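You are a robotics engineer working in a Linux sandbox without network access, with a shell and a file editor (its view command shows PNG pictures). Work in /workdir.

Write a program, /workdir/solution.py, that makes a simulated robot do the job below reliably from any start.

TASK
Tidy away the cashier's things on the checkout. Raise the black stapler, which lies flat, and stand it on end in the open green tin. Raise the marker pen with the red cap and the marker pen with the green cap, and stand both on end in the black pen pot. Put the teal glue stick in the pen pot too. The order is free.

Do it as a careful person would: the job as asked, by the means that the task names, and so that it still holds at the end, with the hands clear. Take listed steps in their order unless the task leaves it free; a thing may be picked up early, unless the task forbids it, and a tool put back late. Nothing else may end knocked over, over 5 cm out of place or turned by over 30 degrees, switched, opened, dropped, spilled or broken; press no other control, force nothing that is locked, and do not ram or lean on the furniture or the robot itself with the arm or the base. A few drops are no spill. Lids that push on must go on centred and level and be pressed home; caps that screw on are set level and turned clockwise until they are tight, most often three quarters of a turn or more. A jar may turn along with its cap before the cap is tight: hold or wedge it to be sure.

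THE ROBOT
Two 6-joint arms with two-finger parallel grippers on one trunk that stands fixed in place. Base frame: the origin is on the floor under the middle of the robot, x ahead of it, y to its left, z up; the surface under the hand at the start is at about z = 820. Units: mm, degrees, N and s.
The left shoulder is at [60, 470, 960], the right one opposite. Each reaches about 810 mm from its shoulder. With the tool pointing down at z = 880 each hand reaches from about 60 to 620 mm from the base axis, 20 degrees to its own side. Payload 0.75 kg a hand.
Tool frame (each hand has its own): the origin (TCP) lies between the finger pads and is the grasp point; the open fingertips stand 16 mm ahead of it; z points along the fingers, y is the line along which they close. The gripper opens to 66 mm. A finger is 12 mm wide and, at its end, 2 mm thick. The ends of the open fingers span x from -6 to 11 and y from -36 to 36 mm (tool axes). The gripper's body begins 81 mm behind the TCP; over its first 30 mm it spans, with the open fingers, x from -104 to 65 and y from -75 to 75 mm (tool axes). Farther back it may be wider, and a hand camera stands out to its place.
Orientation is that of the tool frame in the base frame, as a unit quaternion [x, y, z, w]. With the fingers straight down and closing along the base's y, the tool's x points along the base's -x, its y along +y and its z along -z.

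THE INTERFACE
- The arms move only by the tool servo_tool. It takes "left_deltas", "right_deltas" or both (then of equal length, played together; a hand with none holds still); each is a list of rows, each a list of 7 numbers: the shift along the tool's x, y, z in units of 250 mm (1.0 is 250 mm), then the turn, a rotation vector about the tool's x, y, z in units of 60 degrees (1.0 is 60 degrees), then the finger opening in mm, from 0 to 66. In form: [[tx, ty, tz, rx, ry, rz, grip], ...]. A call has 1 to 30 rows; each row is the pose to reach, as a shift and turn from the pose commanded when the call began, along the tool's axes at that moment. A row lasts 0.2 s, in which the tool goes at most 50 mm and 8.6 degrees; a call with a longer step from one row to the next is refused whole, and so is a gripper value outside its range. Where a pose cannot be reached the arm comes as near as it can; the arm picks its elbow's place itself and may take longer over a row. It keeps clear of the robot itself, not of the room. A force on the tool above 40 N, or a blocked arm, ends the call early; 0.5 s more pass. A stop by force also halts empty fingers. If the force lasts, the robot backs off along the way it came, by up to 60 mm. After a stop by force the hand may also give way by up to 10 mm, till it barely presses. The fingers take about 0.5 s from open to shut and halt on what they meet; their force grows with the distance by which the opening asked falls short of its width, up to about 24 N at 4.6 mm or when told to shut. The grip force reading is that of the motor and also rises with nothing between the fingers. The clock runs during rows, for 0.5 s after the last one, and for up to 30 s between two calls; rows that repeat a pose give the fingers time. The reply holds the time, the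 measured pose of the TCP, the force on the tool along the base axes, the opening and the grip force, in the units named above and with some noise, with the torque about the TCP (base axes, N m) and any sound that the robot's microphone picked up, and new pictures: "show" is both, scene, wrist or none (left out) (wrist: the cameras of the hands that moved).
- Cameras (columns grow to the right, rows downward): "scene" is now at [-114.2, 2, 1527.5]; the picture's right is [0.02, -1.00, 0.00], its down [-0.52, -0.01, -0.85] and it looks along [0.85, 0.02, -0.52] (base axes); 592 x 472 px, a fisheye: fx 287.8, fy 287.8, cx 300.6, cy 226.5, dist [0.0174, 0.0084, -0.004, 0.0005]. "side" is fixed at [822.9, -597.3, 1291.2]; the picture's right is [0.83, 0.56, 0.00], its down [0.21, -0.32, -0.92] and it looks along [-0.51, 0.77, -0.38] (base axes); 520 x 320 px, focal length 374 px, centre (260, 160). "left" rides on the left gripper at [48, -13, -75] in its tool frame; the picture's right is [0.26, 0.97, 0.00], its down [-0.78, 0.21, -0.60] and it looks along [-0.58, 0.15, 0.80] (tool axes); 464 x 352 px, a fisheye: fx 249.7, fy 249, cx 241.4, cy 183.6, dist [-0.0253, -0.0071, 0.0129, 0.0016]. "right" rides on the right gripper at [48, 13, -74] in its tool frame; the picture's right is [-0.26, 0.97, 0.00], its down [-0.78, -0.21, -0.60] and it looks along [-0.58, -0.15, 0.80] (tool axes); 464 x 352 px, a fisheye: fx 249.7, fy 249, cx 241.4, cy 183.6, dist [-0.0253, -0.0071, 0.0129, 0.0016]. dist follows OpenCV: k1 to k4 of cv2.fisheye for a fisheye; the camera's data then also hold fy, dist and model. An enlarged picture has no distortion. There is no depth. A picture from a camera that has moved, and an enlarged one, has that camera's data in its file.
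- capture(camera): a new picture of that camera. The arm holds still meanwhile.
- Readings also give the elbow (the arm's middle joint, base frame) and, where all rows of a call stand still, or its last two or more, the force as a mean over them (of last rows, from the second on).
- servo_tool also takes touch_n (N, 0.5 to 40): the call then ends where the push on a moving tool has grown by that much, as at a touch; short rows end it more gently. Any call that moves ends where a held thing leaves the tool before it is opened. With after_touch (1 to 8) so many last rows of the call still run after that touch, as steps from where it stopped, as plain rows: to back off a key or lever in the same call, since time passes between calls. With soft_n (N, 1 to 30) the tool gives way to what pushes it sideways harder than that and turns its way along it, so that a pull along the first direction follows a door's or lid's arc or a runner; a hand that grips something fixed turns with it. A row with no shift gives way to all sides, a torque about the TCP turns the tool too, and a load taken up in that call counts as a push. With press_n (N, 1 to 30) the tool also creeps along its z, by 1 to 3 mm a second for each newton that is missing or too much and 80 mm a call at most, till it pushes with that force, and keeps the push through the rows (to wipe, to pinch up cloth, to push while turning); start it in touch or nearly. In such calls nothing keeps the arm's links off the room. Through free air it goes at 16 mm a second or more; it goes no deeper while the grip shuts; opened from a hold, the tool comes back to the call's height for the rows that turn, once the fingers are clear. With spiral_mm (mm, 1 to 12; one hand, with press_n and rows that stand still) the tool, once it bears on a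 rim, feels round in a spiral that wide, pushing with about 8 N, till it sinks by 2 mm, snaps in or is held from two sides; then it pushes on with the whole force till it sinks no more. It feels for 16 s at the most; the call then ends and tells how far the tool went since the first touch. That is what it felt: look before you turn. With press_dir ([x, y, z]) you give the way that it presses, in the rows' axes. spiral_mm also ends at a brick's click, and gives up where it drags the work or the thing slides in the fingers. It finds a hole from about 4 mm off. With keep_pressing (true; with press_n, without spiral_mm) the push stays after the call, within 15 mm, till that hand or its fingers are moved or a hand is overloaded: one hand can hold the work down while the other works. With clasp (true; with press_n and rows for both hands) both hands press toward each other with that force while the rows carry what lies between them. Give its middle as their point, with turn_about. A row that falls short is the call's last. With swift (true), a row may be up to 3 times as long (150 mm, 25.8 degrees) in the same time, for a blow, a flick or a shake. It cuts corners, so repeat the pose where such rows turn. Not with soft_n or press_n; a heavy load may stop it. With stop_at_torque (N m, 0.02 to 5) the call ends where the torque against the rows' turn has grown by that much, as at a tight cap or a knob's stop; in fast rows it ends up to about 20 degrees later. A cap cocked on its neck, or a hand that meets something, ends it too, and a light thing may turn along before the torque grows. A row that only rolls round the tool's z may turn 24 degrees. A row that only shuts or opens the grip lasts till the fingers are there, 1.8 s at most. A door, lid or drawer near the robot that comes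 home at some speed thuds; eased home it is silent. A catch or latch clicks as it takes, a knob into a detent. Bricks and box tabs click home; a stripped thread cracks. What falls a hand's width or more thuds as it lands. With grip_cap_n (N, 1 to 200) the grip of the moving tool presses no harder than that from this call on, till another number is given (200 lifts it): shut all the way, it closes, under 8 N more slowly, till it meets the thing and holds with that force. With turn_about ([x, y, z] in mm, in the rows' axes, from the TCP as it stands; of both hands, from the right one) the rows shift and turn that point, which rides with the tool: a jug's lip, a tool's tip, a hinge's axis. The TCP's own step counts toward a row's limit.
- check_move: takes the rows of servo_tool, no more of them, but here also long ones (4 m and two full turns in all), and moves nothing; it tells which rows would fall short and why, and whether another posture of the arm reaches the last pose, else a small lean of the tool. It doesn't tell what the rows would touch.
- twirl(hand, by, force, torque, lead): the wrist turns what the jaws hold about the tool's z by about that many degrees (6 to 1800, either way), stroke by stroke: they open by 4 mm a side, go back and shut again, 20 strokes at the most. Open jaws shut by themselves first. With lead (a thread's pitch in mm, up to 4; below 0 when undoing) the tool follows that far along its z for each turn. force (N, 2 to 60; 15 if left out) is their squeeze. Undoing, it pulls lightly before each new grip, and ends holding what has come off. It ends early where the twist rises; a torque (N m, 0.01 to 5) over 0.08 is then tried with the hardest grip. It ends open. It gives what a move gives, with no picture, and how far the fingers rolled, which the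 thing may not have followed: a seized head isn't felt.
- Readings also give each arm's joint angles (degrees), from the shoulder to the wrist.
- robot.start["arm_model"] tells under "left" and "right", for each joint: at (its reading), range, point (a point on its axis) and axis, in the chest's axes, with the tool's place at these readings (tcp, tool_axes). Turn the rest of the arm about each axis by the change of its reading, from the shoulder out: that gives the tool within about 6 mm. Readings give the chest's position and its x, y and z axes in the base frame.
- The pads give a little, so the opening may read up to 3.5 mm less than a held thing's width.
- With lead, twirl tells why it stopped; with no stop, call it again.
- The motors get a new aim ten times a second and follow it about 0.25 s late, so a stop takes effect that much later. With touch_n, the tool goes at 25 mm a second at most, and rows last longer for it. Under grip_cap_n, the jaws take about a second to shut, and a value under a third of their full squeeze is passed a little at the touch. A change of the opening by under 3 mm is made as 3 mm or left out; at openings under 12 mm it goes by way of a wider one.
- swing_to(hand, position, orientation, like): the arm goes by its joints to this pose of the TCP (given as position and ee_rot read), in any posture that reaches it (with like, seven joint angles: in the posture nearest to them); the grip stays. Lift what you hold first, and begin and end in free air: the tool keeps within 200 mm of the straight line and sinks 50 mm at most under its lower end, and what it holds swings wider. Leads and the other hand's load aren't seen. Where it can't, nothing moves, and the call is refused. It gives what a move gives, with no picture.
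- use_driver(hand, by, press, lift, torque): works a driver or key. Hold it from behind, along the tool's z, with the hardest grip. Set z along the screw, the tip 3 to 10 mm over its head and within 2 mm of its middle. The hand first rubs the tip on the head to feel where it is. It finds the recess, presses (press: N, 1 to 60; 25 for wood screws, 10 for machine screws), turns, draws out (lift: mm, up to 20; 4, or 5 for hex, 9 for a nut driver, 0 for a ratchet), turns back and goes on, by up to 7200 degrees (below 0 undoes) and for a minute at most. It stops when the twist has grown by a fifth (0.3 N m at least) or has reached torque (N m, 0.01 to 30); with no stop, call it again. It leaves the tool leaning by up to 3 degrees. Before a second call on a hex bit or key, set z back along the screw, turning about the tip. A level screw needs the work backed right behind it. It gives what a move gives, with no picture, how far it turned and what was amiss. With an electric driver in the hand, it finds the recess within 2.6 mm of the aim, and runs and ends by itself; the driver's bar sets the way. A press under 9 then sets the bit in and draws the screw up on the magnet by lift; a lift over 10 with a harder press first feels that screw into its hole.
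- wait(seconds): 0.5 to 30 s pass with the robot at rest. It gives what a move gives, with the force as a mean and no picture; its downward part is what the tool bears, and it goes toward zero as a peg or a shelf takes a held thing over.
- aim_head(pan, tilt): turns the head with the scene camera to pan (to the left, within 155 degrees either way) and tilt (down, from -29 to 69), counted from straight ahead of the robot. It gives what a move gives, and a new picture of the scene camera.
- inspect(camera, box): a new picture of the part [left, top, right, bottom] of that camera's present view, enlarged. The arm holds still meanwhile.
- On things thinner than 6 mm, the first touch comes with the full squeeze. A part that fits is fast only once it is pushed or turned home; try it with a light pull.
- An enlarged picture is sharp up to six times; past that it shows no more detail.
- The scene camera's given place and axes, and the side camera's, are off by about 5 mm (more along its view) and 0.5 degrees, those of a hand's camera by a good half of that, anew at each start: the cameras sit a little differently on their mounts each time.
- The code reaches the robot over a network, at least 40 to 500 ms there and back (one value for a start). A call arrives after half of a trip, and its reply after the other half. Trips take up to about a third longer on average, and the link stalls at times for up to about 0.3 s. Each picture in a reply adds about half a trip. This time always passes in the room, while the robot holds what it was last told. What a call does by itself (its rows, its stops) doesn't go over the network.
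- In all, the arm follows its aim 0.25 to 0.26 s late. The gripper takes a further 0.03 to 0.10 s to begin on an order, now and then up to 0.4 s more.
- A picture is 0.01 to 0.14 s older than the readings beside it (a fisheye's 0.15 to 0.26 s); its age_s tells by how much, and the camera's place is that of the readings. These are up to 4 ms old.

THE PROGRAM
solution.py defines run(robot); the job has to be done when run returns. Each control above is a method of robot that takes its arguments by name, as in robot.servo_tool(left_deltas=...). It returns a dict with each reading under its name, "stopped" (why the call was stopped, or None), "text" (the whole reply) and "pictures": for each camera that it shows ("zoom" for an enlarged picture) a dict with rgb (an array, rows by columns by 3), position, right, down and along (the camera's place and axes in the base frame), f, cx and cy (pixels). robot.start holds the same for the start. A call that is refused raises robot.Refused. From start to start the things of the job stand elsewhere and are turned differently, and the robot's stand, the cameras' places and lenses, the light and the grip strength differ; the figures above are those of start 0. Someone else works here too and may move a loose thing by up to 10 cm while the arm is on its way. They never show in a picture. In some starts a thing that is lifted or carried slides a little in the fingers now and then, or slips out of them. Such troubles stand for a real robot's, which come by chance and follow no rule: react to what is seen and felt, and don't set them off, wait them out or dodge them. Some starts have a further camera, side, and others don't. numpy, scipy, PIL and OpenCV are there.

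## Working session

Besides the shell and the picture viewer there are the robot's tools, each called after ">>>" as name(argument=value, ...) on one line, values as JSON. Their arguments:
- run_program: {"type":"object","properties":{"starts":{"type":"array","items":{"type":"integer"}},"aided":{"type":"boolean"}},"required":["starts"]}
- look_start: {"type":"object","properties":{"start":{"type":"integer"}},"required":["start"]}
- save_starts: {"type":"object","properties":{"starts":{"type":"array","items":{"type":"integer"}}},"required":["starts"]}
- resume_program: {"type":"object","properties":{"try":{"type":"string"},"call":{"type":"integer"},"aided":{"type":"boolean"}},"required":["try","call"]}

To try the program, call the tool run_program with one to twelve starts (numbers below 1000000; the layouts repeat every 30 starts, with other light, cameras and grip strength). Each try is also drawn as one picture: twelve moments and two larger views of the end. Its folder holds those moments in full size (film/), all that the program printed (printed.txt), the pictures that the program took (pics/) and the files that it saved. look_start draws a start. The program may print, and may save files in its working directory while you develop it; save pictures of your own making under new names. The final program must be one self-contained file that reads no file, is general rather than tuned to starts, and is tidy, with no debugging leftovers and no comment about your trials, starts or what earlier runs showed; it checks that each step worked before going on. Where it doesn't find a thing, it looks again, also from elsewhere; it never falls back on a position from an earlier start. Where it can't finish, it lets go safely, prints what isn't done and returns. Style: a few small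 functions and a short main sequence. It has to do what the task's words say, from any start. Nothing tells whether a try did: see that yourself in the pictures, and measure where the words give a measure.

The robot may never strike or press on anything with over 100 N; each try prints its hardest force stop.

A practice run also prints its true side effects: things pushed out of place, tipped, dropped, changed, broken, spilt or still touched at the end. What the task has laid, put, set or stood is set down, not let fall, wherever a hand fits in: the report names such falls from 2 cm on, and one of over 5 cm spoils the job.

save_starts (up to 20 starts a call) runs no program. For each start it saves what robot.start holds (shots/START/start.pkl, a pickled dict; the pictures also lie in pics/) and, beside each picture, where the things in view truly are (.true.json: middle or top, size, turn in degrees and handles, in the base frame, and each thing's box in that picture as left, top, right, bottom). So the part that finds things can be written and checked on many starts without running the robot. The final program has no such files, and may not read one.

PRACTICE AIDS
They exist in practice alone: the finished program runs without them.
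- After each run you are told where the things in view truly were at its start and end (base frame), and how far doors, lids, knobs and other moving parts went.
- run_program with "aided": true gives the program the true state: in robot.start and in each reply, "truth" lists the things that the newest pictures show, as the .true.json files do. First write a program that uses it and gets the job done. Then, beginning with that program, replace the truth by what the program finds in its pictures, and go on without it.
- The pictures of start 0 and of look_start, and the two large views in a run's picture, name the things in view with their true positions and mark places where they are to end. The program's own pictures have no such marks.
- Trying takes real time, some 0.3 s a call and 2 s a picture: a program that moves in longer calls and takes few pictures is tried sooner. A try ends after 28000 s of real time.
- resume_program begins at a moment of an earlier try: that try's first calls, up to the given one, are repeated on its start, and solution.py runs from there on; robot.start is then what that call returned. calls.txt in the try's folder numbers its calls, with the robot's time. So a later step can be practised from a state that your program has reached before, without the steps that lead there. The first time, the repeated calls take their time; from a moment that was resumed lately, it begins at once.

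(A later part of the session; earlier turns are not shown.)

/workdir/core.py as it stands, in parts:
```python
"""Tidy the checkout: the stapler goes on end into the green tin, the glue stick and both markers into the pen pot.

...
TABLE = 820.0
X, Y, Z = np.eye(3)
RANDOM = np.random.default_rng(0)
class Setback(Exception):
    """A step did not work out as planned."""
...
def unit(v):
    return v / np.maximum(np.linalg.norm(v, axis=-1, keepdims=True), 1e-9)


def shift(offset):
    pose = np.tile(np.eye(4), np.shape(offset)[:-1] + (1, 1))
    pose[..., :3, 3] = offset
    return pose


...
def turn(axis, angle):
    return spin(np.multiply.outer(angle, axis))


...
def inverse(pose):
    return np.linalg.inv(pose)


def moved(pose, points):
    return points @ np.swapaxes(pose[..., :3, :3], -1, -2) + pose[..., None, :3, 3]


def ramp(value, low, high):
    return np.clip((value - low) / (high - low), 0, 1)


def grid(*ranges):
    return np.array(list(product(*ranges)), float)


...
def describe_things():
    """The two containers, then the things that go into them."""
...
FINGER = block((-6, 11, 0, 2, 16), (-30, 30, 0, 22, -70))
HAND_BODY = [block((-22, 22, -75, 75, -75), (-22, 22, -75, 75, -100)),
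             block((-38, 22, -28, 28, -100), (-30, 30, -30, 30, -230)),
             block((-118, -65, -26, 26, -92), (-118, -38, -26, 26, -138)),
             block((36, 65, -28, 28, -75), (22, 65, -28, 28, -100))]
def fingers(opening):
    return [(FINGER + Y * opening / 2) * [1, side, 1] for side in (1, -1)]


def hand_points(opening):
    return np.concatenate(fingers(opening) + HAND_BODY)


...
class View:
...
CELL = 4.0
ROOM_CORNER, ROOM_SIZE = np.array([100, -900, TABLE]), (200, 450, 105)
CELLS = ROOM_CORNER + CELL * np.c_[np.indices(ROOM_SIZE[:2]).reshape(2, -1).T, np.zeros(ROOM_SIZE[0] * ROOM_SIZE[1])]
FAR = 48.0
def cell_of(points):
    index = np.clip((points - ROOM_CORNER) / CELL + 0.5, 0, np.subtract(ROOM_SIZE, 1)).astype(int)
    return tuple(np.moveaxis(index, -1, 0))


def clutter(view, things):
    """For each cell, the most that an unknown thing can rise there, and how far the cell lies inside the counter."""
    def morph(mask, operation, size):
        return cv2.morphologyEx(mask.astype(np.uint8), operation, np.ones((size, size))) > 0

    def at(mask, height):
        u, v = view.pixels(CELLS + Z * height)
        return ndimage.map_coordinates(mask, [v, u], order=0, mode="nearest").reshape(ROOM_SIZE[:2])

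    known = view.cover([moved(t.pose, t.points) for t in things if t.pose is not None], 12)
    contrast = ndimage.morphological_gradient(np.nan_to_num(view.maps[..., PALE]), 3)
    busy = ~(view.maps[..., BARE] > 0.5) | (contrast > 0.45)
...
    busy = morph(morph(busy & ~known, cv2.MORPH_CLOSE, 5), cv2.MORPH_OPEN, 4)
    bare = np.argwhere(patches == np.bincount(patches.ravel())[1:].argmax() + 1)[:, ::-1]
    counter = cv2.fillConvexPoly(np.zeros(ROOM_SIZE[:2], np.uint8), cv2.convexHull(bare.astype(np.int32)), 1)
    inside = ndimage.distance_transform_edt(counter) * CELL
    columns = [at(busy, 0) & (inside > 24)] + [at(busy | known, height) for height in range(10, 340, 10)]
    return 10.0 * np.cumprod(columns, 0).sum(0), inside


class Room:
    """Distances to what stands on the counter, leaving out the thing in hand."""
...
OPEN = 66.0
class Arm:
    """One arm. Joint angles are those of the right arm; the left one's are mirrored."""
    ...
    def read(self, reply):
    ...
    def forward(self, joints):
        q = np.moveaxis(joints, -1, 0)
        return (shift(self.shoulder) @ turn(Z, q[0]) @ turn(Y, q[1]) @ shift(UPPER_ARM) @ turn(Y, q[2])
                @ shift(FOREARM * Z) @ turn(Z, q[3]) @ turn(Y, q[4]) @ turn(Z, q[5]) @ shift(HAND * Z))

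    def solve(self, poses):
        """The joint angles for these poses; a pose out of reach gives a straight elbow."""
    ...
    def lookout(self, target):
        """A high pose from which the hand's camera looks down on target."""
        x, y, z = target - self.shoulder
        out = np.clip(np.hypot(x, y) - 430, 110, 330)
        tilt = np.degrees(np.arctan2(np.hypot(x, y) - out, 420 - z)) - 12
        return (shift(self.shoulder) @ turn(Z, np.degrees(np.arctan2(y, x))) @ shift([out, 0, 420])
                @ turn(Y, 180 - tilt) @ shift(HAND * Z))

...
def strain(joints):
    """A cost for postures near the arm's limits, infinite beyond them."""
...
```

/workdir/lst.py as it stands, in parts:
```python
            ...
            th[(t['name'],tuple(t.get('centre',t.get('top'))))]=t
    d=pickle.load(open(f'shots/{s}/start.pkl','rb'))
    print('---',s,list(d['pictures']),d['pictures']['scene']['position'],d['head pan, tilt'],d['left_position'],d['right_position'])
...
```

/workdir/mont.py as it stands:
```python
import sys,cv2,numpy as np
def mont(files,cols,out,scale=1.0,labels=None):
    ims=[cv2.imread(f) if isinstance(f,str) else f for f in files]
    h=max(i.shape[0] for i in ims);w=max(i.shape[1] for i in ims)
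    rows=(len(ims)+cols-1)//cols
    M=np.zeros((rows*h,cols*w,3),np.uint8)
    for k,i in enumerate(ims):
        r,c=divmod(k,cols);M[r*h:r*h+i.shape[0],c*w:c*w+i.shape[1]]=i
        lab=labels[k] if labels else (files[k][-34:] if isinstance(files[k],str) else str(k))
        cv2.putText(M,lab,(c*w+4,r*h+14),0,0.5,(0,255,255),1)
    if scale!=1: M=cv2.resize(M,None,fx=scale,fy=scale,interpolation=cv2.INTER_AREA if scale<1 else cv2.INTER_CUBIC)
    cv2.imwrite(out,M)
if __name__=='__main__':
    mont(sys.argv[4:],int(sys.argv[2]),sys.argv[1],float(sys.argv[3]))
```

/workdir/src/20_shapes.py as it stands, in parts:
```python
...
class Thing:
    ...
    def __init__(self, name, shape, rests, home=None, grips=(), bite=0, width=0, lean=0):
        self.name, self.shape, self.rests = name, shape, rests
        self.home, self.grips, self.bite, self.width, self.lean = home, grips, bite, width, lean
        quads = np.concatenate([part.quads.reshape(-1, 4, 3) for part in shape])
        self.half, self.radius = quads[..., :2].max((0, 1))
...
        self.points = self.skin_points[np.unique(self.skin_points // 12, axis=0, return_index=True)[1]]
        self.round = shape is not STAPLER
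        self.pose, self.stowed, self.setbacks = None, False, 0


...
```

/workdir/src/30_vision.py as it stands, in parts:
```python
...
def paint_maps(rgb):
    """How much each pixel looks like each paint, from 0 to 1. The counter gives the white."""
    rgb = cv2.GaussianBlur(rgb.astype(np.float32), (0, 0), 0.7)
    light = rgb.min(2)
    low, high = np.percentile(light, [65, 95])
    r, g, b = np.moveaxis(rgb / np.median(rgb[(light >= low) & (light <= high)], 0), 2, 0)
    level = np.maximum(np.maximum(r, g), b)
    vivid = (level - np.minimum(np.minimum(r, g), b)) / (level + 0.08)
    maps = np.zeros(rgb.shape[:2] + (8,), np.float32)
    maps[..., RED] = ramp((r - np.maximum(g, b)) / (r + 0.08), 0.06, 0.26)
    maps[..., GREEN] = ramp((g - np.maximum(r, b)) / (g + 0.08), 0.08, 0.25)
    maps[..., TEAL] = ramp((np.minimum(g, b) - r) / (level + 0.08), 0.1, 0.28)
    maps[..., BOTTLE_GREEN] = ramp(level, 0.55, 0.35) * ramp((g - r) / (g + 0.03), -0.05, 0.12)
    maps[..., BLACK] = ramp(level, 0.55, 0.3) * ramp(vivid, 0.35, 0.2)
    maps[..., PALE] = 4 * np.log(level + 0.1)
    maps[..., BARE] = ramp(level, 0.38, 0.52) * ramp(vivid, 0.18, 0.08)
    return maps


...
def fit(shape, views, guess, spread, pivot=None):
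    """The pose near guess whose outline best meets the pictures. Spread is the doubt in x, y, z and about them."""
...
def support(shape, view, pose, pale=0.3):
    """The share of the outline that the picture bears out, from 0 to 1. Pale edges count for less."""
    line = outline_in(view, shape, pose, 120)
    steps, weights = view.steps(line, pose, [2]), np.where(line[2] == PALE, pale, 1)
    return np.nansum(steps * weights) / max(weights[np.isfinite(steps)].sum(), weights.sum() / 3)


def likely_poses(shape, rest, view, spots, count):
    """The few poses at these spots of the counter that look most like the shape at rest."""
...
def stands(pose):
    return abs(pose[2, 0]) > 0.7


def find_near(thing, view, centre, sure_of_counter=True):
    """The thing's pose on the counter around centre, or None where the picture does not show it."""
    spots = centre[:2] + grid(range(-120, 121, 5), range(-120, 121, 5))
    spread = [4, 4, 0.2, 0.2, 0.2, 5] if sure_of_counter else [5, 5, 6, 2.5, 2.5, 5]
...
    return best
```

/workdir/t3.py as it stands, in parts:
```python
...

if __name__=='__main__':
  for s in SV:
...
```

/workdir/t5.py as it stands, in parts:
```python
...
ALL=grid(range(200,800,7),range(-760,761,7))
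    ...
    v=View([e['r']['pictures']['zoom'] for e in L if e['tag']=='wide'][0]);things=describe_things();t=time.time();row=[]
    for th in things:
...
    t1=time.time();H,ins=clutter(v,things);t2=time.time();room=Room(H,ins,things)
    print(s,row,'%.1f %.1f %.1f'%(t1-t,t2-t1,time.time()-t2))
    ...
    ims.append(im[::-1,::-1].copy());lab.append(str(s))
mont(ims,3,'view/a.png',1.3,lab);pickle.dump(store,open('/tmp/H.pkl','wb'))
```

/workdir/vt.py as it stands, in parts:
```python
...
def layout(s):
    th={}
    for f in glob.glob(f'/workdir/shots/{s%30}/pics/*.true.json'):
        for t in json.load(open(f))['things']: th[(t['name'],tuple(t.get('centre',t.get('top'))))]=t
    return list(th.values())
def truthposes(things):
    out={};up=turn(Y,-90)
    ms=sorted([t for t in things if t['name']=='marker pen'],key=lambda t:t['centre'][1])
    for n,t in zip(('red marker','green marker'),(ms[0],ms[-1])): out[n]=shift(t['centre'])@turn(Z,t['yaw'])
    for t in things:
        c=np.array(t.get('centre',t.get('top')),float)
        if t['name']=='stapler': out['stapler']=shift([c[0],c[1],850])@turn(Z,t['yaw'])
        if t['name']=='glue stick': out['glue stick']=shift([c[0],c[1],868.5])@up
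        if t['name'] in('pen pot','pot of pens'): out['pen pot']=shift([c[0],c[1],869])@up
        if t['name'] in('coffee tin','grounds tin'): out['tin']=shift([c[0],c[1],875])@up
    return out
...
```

View /workdir/view/a.png

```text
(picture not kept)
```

```bash
cd /workdir && ls src && python3 - <<'E'
s=open('src/20_shapes.py').read()
old=s[s.index("        self.skin_points = np.unique"):s.index("        self.points = ")]
s=s.replace(old,'''        points = np.linspace(*np.linspace(quads[:, :2], quads[:, :1:-1], 30).transpose(2, 0, 1, 3), 5).reshape(-1, 3)
        hollow = (np.linalg.norm(points[:, 1:], axis=1) < self.radius - 3) & (home is None)
        self.skin_points = np.unique(points[~hollow].round(), axis=0)
''')
open('src/20_shapes.py','w').write(s)
s=open('src/30_vision.py').read()
s=s.replace("ramp(level, 0.35, 0.5) * ramp(vivid, 0.22, 0.12)","ramp(level, 0.38, 0.52) * ramp(vivid, 0.18, 0.08)")
old=s[s.index("    poses = [fit(thing.shape, [view], guess, spread)"):]
s=s.replace(old,'''    best, best_support = None, 0.45
    for rest in thing.rests:
        poses = [fit(thing.shape, [view], guess, spread) for guess in likely_poses(thing.shape, rest, view, spots, 3)]
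        supports = [support(thing.shape, view, pose) for pose in poses]
        if max(supports) > best_support:
            best, best_support = poses[np.argmax(supports)], max(supports) + 0.08
    return best


''')
open('src/30_vision.py','w').write(s)
s=open('src/40_room.py').read()
old=s[s.index("    busy = morph(morph("):s.index("    bare = np.argwhere")]
s=s.replace(old,'''    patches = ndimage.label(morph(~at(busy, 0), cv2.MORPH_OPEN, 9))[0]
    busy = morph(morph(busy & ~known, cv2.MORPH_CLOSE, 5), cv2.MORPH_OPEN, 4)
''').replace("(inside > 16)","(inside > 24)")
open('src/40_room.py','w').write(s)
s=open('t5.py').read()
old=s[s.index("    for th in things:"):s.index("    t1=time.time()")]
s=s.replace(old,'''    for th in things:
        n=th.name.replace('green tin','tin');up=stands(th.rests[0])
        g=T[n] if n in T else likely_poses(th.shape,th.rests[0],v,ALL,1)[0]
        th.pose=fit(th.shape,[v],g,[8,8,.2,.2,.2,1])
''')
open('t5.py','w').write(s)
E
cat src/*.py > core.py; python3 t5.py | tail -2
```

```text
10_geometry.py
20_shapes.py
30_vision.py
40_room.py
50_arm.py
26 [] 0.5 0.1 0.3
28 [] 0.5 0.1 0.3
```

View /workdir/view/a.png

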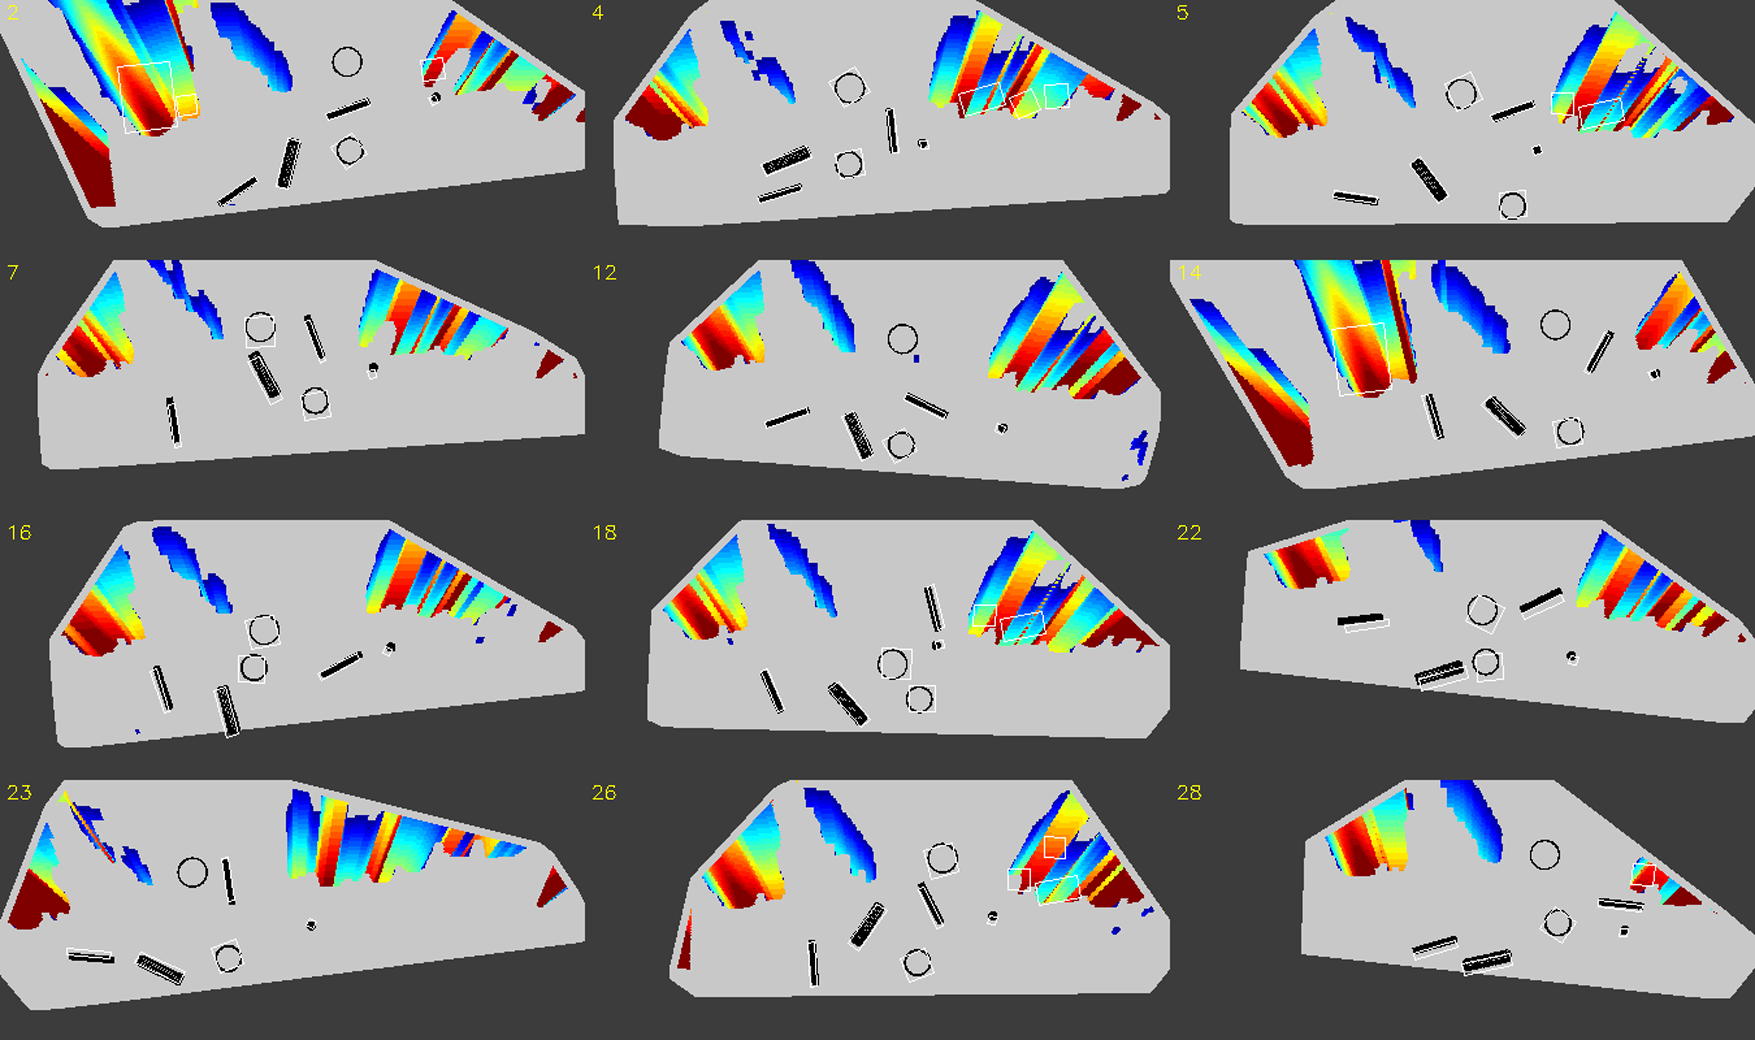

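```bash
cd /workdir && python3 - <<'E'
s=open('src/40_room.py').read()
s=s.replace("morph(~at(busy, 0), cv2.MORPH_OPEN, 9))[0]","morph(~at(busy, 0), cv2.MORPH_OPEN, 9)[:110])[0]")
s=s.replace("distance_transform_edt(counter)","distance_transform_edt(np.maximum.accumulate(counter))")
open('src/40_room.py','w').write(s)
E
cat > src/60_plan.py <<'E'
# ---------------------------------------------------------------- planning
# A grip is the tool's pose in the frame of the thing, and its end (1 or -1) is the end of the thing that goes on top.

Grip = namedtuple("Grip", "pose end cost")
Plan = namedtuple("Plan", "arm grip grasp goal relay")
CONTAINER_FLOOR, CONTAINER_WALL = 4.0, 2.5


def shortfall(value, wanted, least):
    """A cost that grows from 0 at wanted to 10 at least, and is infinite below."""
    return np.where(value >= least, 10 * ramp(value, wanted, least) ** 2, np.inf)


def grips(thing):
    """Ways to take a thing near one end, with the hand leaning out over that end."""
    upright = stands(thing.pose)
    for end, along, tilt, flip in product((1, -1), thing.grips, range(0, 85 if upright else 45, 7), (1, -1)):
        if upright and end * thing.pose[2, 0] < 0:
            continue
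        pose = turn(Y, 180 + end * tilt) @ turn(Z, 90 + 90 * end * flip)
        depth = thing.bite + moved(pose, FINGER)[:, 2].min()
        leverage = 0 if thing.round else (along - thing.grips[0]) / 8
        yield Grip(shift([end * along, 0, -depth]) @ pose, end, leverage + 1.5 * thing.setbacks * RANDOM.random())


def viewpoint(grip, share=1.0):
    """The move back from the grasp that brings the thing into the view of the hand's camera."""
    camera_on_top = grip.pose[0, 0] * grip.end > 0
    return shift(share * np.array([-8, 0, -115] if camera_on_top else [55, 0, -95]))


def opening_for(thing):
    return min(thing.width + 30, OPEN)


def grasps(thing, grip, poses):
    """Tool poses that take the thing at these poses, kept off the counter, and how much depth that costs."""
    tools = poses @ grip.pose
    lift = np.maximum(TABLE + 1.5 - moved(tools, np.concatenate(fingers(thing.width + 12)))[..., 2].min(-1), 0)
    return shift(np.multiply.outer(lift, Z)) @ tools, lift


def pick_costs(arm, room, thing, grip, poses):
    """The tool poses for taking the thing from each of these poses, and their costs."""
    tools, lost = grasps(thing, grip, poses)
    stages = np.stack([tools, shift(40 * Z) @ tools, tools @ viewpoint(grip, 0.5), tools @ viewpoint(grip)])
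    joints = arm.solve(stages)
    cost = strain(joints).max(0) + shortfall(-lost, -1.5, -7)
    cost[abs(joints - joints[0]).max((0, 2)) > 60] = np.inf
    ok = np.isfinite(cost)
    cost[ok] += (shortfall(room.gap(stages[:, ok], hand_points(opening_for(thing)), False).min(0), 30, 3)
                 + shortfall(room.gap(stages[:, ok], np.concatenate(HAND_BODY)).min(0), 30, 12))
    return tools, cost


def rolled(thing):
    """The poses of the thing that look the same and offer another way to approach it."""
    if stands(thing.pose):
        return turn_in_place(thing.pose, np.arange(0, 360, 15))
    level = shift(thing.pose[:3, 3]) @ turn(Z, np.degrees(np.arctan2(thing.pose[1, 0], thing.pose[0, 0])))
    return level @ turn(X, np.arange(-32, 33, 8) if thing.round else [0])


def turn_in_place(pose, angles):
    return shift(pose[:3, 3]) @ turn(Z, angles) @ shift(-pose[:3, 3]) @ pose


def slots(thing, things):
    """Bearings along the container's wall at which the thing fits in snugly beside what is there, with costs."""
    bearings = np.arange(0, 360, 15 if thing.round else 360)
    feet = thing.home.pose[:2, 3] + slot_radius(thing) * turn(Z, bearings)[:, :2, 0]
    gaps = [np.linalg.norm(feet[:, None] - moved(t.pose, np.linspace(-X, X, 20) * t.half)[:, :2], axis=-1).min(1)
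            - t.radius - thing.radius for t in things if t.stowed and t.home is thing.home]
    gap = np.min(gaps, 0) if gaps else np.full(len(bearings), 12)
    cost = np.where(gap < 12, 1.5, -0.5) * (12 - gap)
    keep = cost <= cost.min() + 3
    return bearings[keep], cost[keep] - cost.min()


def slot_radius(thing):
    """How far from the container's middle the thing's foot goes, so that its side comes close to the rim."""
    if not thing.round:
        return 0
    return (thing.home.radius - CONTAINER_WALL - thing.radius - 3
            - 2 * thing.home.half * np.tan(np.radians(thing.lean)))


def foot(thing, end):
    """The middle of the thing's lower end, in its own frame."""
    points = thing.skin_points[-end * thing.skin_points[:, 0] > thing.half - 15]
    return np.r_[-end * thing.half, (points.min(0) + points.max(0))[1:] / 2]


def stowed_poses(thing, end, bearing, heading):
    """The thing's poses over its container, at the rim and standing inside, for each bearing and heading."""
    centre = np.r_[thing.home.pose[:2, 3], TABLE]
    outward = turn(Z, bearing)[..., :3, 0]
    stance = turn(Z, bearing) @ turn(Y, thing.lean) @ turn(Z, heading - bearing) @ turn(Y, -90 * end)
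    entry = min(slot_radius(thing), thing.home.radius - thing.radius - 15) * outward + (2 * thing.home.half + 12) * Z
    over = [shift(centre + entry + rise * Z) @ stance @ shift(-foot(thing, end)) for rise in (28, 0)]
    inside = shift(centre + slot_radius(thing) * outward + CONTAINER_FLOOR * Z) @ stance @ shift(end * thing.half * X)
    return np.stack(over + [inside])


def hiding(eye, target, points):
    """A cost for points that stand in the way between an eye and its target."""
    ray = unit(eye - target)[..., None, :]
    offsets = points - target[..., None, :]
    along = np.maximum((offsets * ray).sum(-1, keepdims=True), 0)
    return ramp(np.linalg.norm(offsets - along * ray, axis=-1).min(-1), 45, 10)


def stow_costs(arm, room, thing, grip, things, eyes):
    """Bearings and headings for standing the thing in its container, the tool poses over it and their costs."""
    bearings, costs = slots(thing, things)
    goals = grid(bearings, range(0, 360, 12))
    poses = stowed_poses(thing, grip.end, *goals.T)
    tools = poses @ grip.pose
    joints = arm.solve(tools)
    cost = strain(joints).max(0) + np.repeat(costs, 30)
    cost[abs(joints - joints[0]).max((0, 2)) > 60] = np.inf
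    ok = np.isfinite(cost)
    pinch, body = np.concatenate(fingers(thing.width + 10)), np.concatenate(HAND_BODY)
    cost[ok] += (shortfall(room.gap(tools[2, ok], pinch), 10, 1) + shortfall(room.gap(tools[:, ok], body).min(0), 35, 10))
    for eye, share in product(eyes, (0, 1)):
        target = moved(poses[0, ok], -share * grip.end * thing.half * X[None])[:, 0]
        cost[ok] += (1 + 3 * share) * hiding(eye, target, moved(tools[0, ok], body))
    return goals, tools[0], cost


def free_poses(thing, room):
    """Poses at the most open spots of the counter between the arms, turned in many ways."""
    spots = grid(range(300, 520, 45), range(-225, 230, 45), [TABLE])
    ring = np.array([[0, 0, 5]]) + [radius * turn(Z, a)[:3, 0] for a in range(0, 360, 30) for radius in (0, 45, 90)]
    space = np.minimum(room.gap(shift(spots), ring, False), room.inside[cell_of(spots)[:2]] - 70)
    rest = thing.rests[0] if stands(thing.pose) == stands(thing.rests[0]) else thing.rests[-1]
    return shift(spots[space >= min(25, np.sort(space)[-4])])[:, None] @ turn(Z, np.arange(0, 360, 20)) @ rest


def make_plan(cell, room, thing):
    """The cheapest way into the container or, where there is no good one, to a spot from which there is."""
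    options = []
    for arm, grip in product(cell.arms, list(grips(thing))):
        eyes = [cell.head[:3, 3], (cell.other(arm).lookout(thing.home.pose[:3, 3]) @ arm.mount)[:3, 3]]
        grasp, pick = pick_costs(arm, room, thing, grip, rolled(thing))
        options.append((arm, grip, grasp, pick + grip.cost, *stow_costs(arm, room, thing, grip, cell.things, eyes)))
    best, plan = np.inf, None
    for arm, grip, grasp, pick, goals, tools, stow in options:
        cost = pick[:, None] + stow + abs(arm.solve(grasp)[:, None] - arm.solve(tools)).max(-1) / 120
        if cost.min() < best:
            i, j = np.unravel_index(cost.argmin(), cost.shape)
            best, plan = cost.min(), Plan(arm, grip, grasp[i], goals[j], False)
    if best < 16:
        return best, plan
    poses = free_poses(thing, room)
    landings = [pick_costs(arm, room, thing, grip, poses.reshape(-1, 4, 4))[1].reshape(poses.shape[:2])
                for arm, grip, *_ in options]
    onward = np.min([landing + grip.cost + stow.min() for landing, (_, grip, *_, stow) in zip(landings, options)], 0)
    if stands(thing.pose):
        onward = onward.min(1, keepdims=True)
    for landing, (arm, grip, grasp, pick, *_) in zip(landings, options):
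        cost = 12 + pick.min() + landing + onward
        if cost.min() < best:
            best = cost.min()
            plan = Plan(arm, grip, grasp[pick.argmin()], poses.reshape(-1, 4, 4)[cost.argmin()], True)
    return best, plan


def route(arm, room, goal, load=np.zeros((0, 3))):
    """A path of joint angles to the goal pose that arcs over what is in the way and keeps a load over the counter."""
    share = np.linspace(0, 1, 31)[:, None]
    arc, onward = np.sin(np.pi / 2 * ramp(np.minimum(share, 1 - share), 0, 0.3)), (1 - np.cos(np.pi * share)) / 2
    bends = grid([0], range(-48, 17, 8), range(-36, 25, 12), [0], [0], [0])
    paths = arm.joints + onward * (arm.solve(goal) - arm.joints) + arc * bends[:, None]
    poses = arm.forward(paths)
    gap = room.gap(poses, np.r_[hand_points(arm.width), load])
    wanted = np.minimum(FAR - CELL, np.minimum(gap[:, :1] + 200 * share.T, gap[:, -1:] + 200 * (1 - share.T)))
    cost = (np.maximum(wanted - gap, 0) ** 2).sum(1) / 30 + np.linalg.norm(bends, axis=1) / 12
    cost += np.minimum(strain(paths), 100).mean(1) + ramp(poses[..., 0, 3], 230, 130).mean(1) * 10
    if len(load):
        middle = moved(poses, load.mean(0, keepdims=True))[..., 0, :]
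        cost += (15 * ramp(room.inside[cell_of(middle)[:2]], 100, 0) + (middle[..., 2] - TABLE) / 40).mean(1)
    best = cost.argmin()
    if (gap[best] < np.minimum(wanted[best] - 8, 10)).any():
        raise Setback(f"no free way for the {arm.name} arm")
    return paths[best]


E
cat src/*.py > core.py
cat > t6.py <<'E'
from vt import *
import sys
class FakeCell:
    def other(s,a): return s.arms[a is s.arms[0]]
class R: pass
def setup(s):
    rob=R();rob.start=pickle.load(open(f'shots/{s}/start.pkl','rb'))
    c=FakeCell();c.arms=[Arm(rob,'left'),Arm(rob,'right')];c.head=shift([-123,0,1506]);c.things=describe_things()
    L=layout(s);T=truthposes(L)
    extra={12:(605,5)}
    if 'tin' not in T and s in extra: T['tin']=shift([*extra[s],875])@turn(Y,-90)
    for t in c.things: t.pose=T.get(t.name.replace('green tin','tin'))
    HS=pickle.load(open('/tmp/H.pkl','rb'))
    if s in HS: H,ins=HS[s]
    else:
        H=np.zeros(ROOM_SIZE[:2],np.float32);ins=np.maximum(CELLS[:,0].reshape(ROOM_SIZE[:2])-230,0)
        for t in L:
            if 'centre' in t and 'size' in t and t['name'] not in('stapler','marker pen','glue stick','pen pot','coffee tin'):
                k=(np.array(t['centre'][:2])-ROOM_CORNER[:2])/4
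                cv2.fillConvexPoly(H,cv2.boxPoints(((k[1],k[0]),(t['size'][1]/4,t['size'][0]/4),-t['yaw'])).astype(np.int32),t['size'][2]+40)
    return c,H,ins
def tiltof(g): return int(round(np.degrees(np.arcsin(-g.pose[0,2]*g.end))))
if __name__=='__main__':
  for s in map(int,sys.argv[1:]):
    c,H,ins=setup(s);row=[];t0=time.time()
    if any(t.pose is None for t in c.things): print(s,'missing',[t.name for t in c.things if t.pose is None]);continue
    for th in c.things[2:]:
        room=Room(H,ins,[t for t in c.things if t is not th])
        for k in range(2):
            cost,p=make_plan(c,room,th)
            if p is None: row.append(th.name[:3]+' NONE');break
            a=p.arm;g=p.grip
            txt='%s %s %4.1f e%+d s%d t%d %s'%(th.name[:3],a.name[0],cost,g.end,abs(g.pose[0,3]),tiltof(g),'A' if g.pose[0,0]*g.end>0 else 'B')
            try:
                a.joints=a.solve(a.rest);a.width=50;route(a,room,p.grasp@viewpoint(g))
                a.joints=a.solve(shift(40*Z)@p.grasp);a.width=th.width
                goal=(shift(50*Z)@p.goal if p.relay else stowed_poses(th,g.end,*p.goal)[0])@g.pose
                path=route(a,room,goal,moved(inverse(g.pose),th.points));P=a.forward(path)
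                txt+=' x%d z%d'%(P[:,0,3].min(),P[:,2,3].max())
            except Setback as e: txt+=' NOROUTE'
            row.append(txt+(' RELAY' if p.relay else ''))
            if p.relay: th.pose=p.goal
            else: th.pose=stowed_poses(th,g.end,*p.goal)[2];th.stowed=True;break
    print('%2d'%s,' | '.join(row),'%.0fs'%(time.time()-t0),flush=True)
E
python3 t5.py >/dev/null; (python3 t6.py $(seq 0 14) > /tmp/a.txt 2>&1 &  python3 t6.py $(seq 15 29) > /tmp/b.txt 2>&1; wait); cat /tmp/a.txt /tmp/b.txt
```

```text
 0 sta l  7.7 e-1 s44 t21 A x460 z1139 | glu NONE | red r  4.2 e+1 s47 t35 B x381 z1108 | gre l  6.3 e-1 s47 t14 A x363 z1179 7s
 1 sta r 25.4 e+1 s44 t28 A x464 z1140 | glu r  8.5 e+1 s34 t84 B x322 z1088 | red r  2.9 e-1 s47 t21 A x324 z1098 | gre l  4.0 e-1 s47 t21 A x311 z1117 8s
 2 sta r 19.6 e+1 s44 t28 A x352 z1139 | glu r 26.6 e+1 s34 t21 B x370 z1084 RELAY | glu r 14.0 e+1 s34 t84 B x368 z1087 | red r  4.2 e+1 s47 t14 A x409 z1100 | gre r  9.1 e-1 s47 t42 A x335 z1108 9s
 3 sta l  5.6 e+1 s44 t35 B x443 z1129 | glu NONE | red r  8.6 e+1 s47 t21 A x305 z1100 | gre l  6.9 e-1 s47 t14 A x284 z1112 8s
 4 sta l  9.4 e+1 s44 t28 A x388 z1147 | glu l 28.9 e+1 s34 t21 B x450 z1077 RELAY | glu l 12.4 e+1 s34 t84 B x396 z1094 | red r  1.0 e-1 s47 t14 A x373 z1123 | gre l  8.2 e-1 s47 t28 A x289 z1168 8s
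 5 sta l 17.7 e-1 s44 t21 A x371 z1139 | glu r  8.2 e+1 s34 t84 B x265 z1128 | red r 11.0 e+1 s47 t0 B x272 z1117 | gre l  0.9 e-1 s47 t14 A x246 z1120 9s
 6 sta l 13.4 e-1 s44 t21 A x372 z1137 | glu r  9.3 e+1 s34 t84 B x338 z1091 | red r  1.1 e-1 s47 t14 A x279 z1097 | gre l  1.3 e+1 s47 t14 A x328 z1112 6s
 7 sta NONE | glu NONE | red r 10.8 e-1 s47 t28 A x375 z1095 | gre l  3.0 e+1 s47 t35 A x343 z1107 9s
 8 sta l  6.6 e-1 s44 t28 A x326 z1131 | glu r  8.1 e+1 s34 t84 B x336 z1085 | red NONE | gre l  1.9 e+1 s47 t14 A x300 z1121 7s
 9 sta l 18.5 e+1 s44 t14 A x382 z1139 | glu r 19.9 e+1 s34 t49 A x325 z1010 RELAY | glu r  8.2 e+1 s34 t84 B x295 z1092 | red r  5.1 e-1 s47 t0 B x316 z1096 | gre l  1.6 e+1 s47 t14 A x264 z1103 13s
10 sta r 11.4 e+1 s44 t28 A x379 z1145 | glu NONE | red r  5.6 e+1 s47 t14 A x362 z1102 | gre l  5.6 e+1 s47 t14 A x328 z1191 7s
11 sta l  5.7 e+1 s44 t21 A x393 z1131 | glu r  9.4 e+1 s34 t84 B x281 z1084 | red r  2.7 e-1 s47 t28 A x285 z1102 | gre l  3.7 e-1 s47 t28 A x308 z1126 7s
12 sta l 24.0 e+1 s44 t28 B x391 z1138 | glu r  6.3 e+1 s34 t84 B x316 z1082 | red r  0.9 e-1 s47 t14 A x308 z1097 | gre l  1.0 e-1 s47 t14 A x340 z1113 7s
13 sta r 15.0 e-1 s44 t42 B x378 z1141 | glu NONE | red r  1.7 e+1 s47 t14 A x371 z1108 | gre l  1.2 e-1 s47 t14 A x423 z1120 7s
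14 sta r  7.7 e-1 s44 t21 A x384 z1140 | glu r  8.5 e+1 s34 t84 A x334 z1056 | red r  1.8 e+1 s47 t28 A x375 z1084 | gre r  5.5 e-1 s47 t28 A x319 z1126 6s
15 sta l  6.3 e+1 s44 t28 A x292 z1143 | glu r 14.5 e+1 s34 t84 B x320 z1094 | red r  5.8 e+1 s47 t28 A x307 z1100 | gre l  0.8 e-1 s47 t14 A x343 z1110 6s
16 sta l  3.3 e-1 s44 t35 A x259 z1174 | glu r 25.5 e+1 s34 t21 B x341 z1079 RELAY | glu l 12.9 e+1 s34 t84 B x311 z1091 | red r  3.7 e-1 s47 t14 A x384 z1126 | gre l  3.4 e+1 s47 t28 A x328 z1139 8s
17 sta l 13.4 e+1 s44 t28 A x280 z1140 | glu NONE | red r  3.3 e-1 s47 t14 A x367 z1122 | gre l  4.1 e+1 s47 t14 A x344 z1106 8s
18 sta r  3.1 e+1 s44 t28 A x298 z1134 | glu r  7.3 e+1 s34 t84 B x330 z1078 | red r 10.6 e-1 s47 t35 A x343 z1151 | gre l 13.8 e+1 s47 t0 B x327 z1192 6s
19 sta l 18.2 e+1 s28 t14 B x394 z964 RELAY | sta r  6.9 e-1 s44 t35 B x356 z1142 | glu r 10.7 e+1 s34 t84 B x415 z1093 | red r  1.4 e-1 s47 t14 A x410 z1103 | gre l 12.6 e+1 s47 t0 A x389 z953 RELAY | gre r  1.5 e-1 s47 t35 A x300 z1147 9s
20 sta l 21.9 e+1 s28 t28 A x385 z959 RELAY | sta r 10.7 e+1 s44 t35 A x391 z1137 | glu r 16.1 e+1 s34 t84 B x394 z1096 | red r  1.2 e-1 s47 t14 A x382 z1105 | gre r  2.4 e+1 s47 t35 A x274 z1097 7s
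21 sta r  3.3 e+1 s44 t42 A x405 z1139 | glu r 20.0 e+1 s34 t56 A x384 z1102 RELAY | glu r  8.3 e+1 s34 t84 B x280 z1097 | red r  1.8 e-1 s47 t28 A x314 z1081 | gre l  1.2 e+1 s47 t14 A x259 z1118 10s
22 sta NONE | glu NONE | red r  9.5 e+1 s47 t7 A x436 z1104 | gre l 10.4 e+1 s47 t21 A x430 z1122 7s
23 sta l  4.6 e-1 s44 t35 B x304 z1177 | glu l 20.0 e+1 s34 t21 B x378 z955 RELAY | glu l  8.4 e+1 s34 t84 B x353 z1085 | red l  1.4 e+1 s47 t28 A x379 z1172 | gre l  2.9 e-1 s47 t21 A x332 z1131 9s
24 sta l 20.1 e+1 s28 t0 B x352 z905 RELAY | sta r  2.7 e-1 s44 t35 A x303 z1190 | glu r  8.2 e+1 s34 t84 B x324 z1091 | red r 15.1 e-1 s47 t14 A x348 z1141 | gre l  1.3 e-1 s47 t14 A x306 z1119 9s
25 sta l 23.9 e+1 s28 t42 A x412 z972 RELAY | sta r 13.6 e-1 s44 t28 A x461 z1146 | glu r 16.4 e+1 s34 t84 A x298 z1089 | red r  1.5 e-1 s47 t28 A x326 z1087 | gre l  1.2 e-1 s47 t14 A x275 z1194 9s
26 sta l 15.9 e+1 s28 t14 A x424 z970 RELAY | sta r  5.4 e-1 s44 t35 A x427 z1145 | glu r  8.2 e+1 s34 t84 B x326 z1084 | red r  4.9 e+1 s47 t21 A x349 z1078 | gre l  1.1 e+1 s47 t14 A x273 z1117 8s
27 sta l 38.1 e+1 s36 t0 B x310 z918 RELAY | sta l 12.0 e-1 s44 t21 A x291 z1138 | glu NONE | red r  0.9 e-1 s47 t14 A x349 z1106 | gre l  2.5 e-1 s47 t14 A x331 z1107 10s
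28 sta r  4.5 e-1 s44 t35 A x341 z1139 | glu r  5.7 e+1 s34 t84 B x429 z1083 | red r  2.5 e+1 s47 t21 A x391 z1096 | gre r  2.0 e+1 s47 t28 A x387 z1125 6s
29 sta l 21.4 e+1 s28 t0 A x349 z960 RELAY | sta r 10.4 e-1 s44 t21 A x319 z1143 | glu r 17.5 e+1 s34 t84 B x367 z1045 | red r  0.9 e+1 s47 t14 A x318 z1195 | gre l 10.3 e-1 s47 t14 A x433 z1123 8s
```

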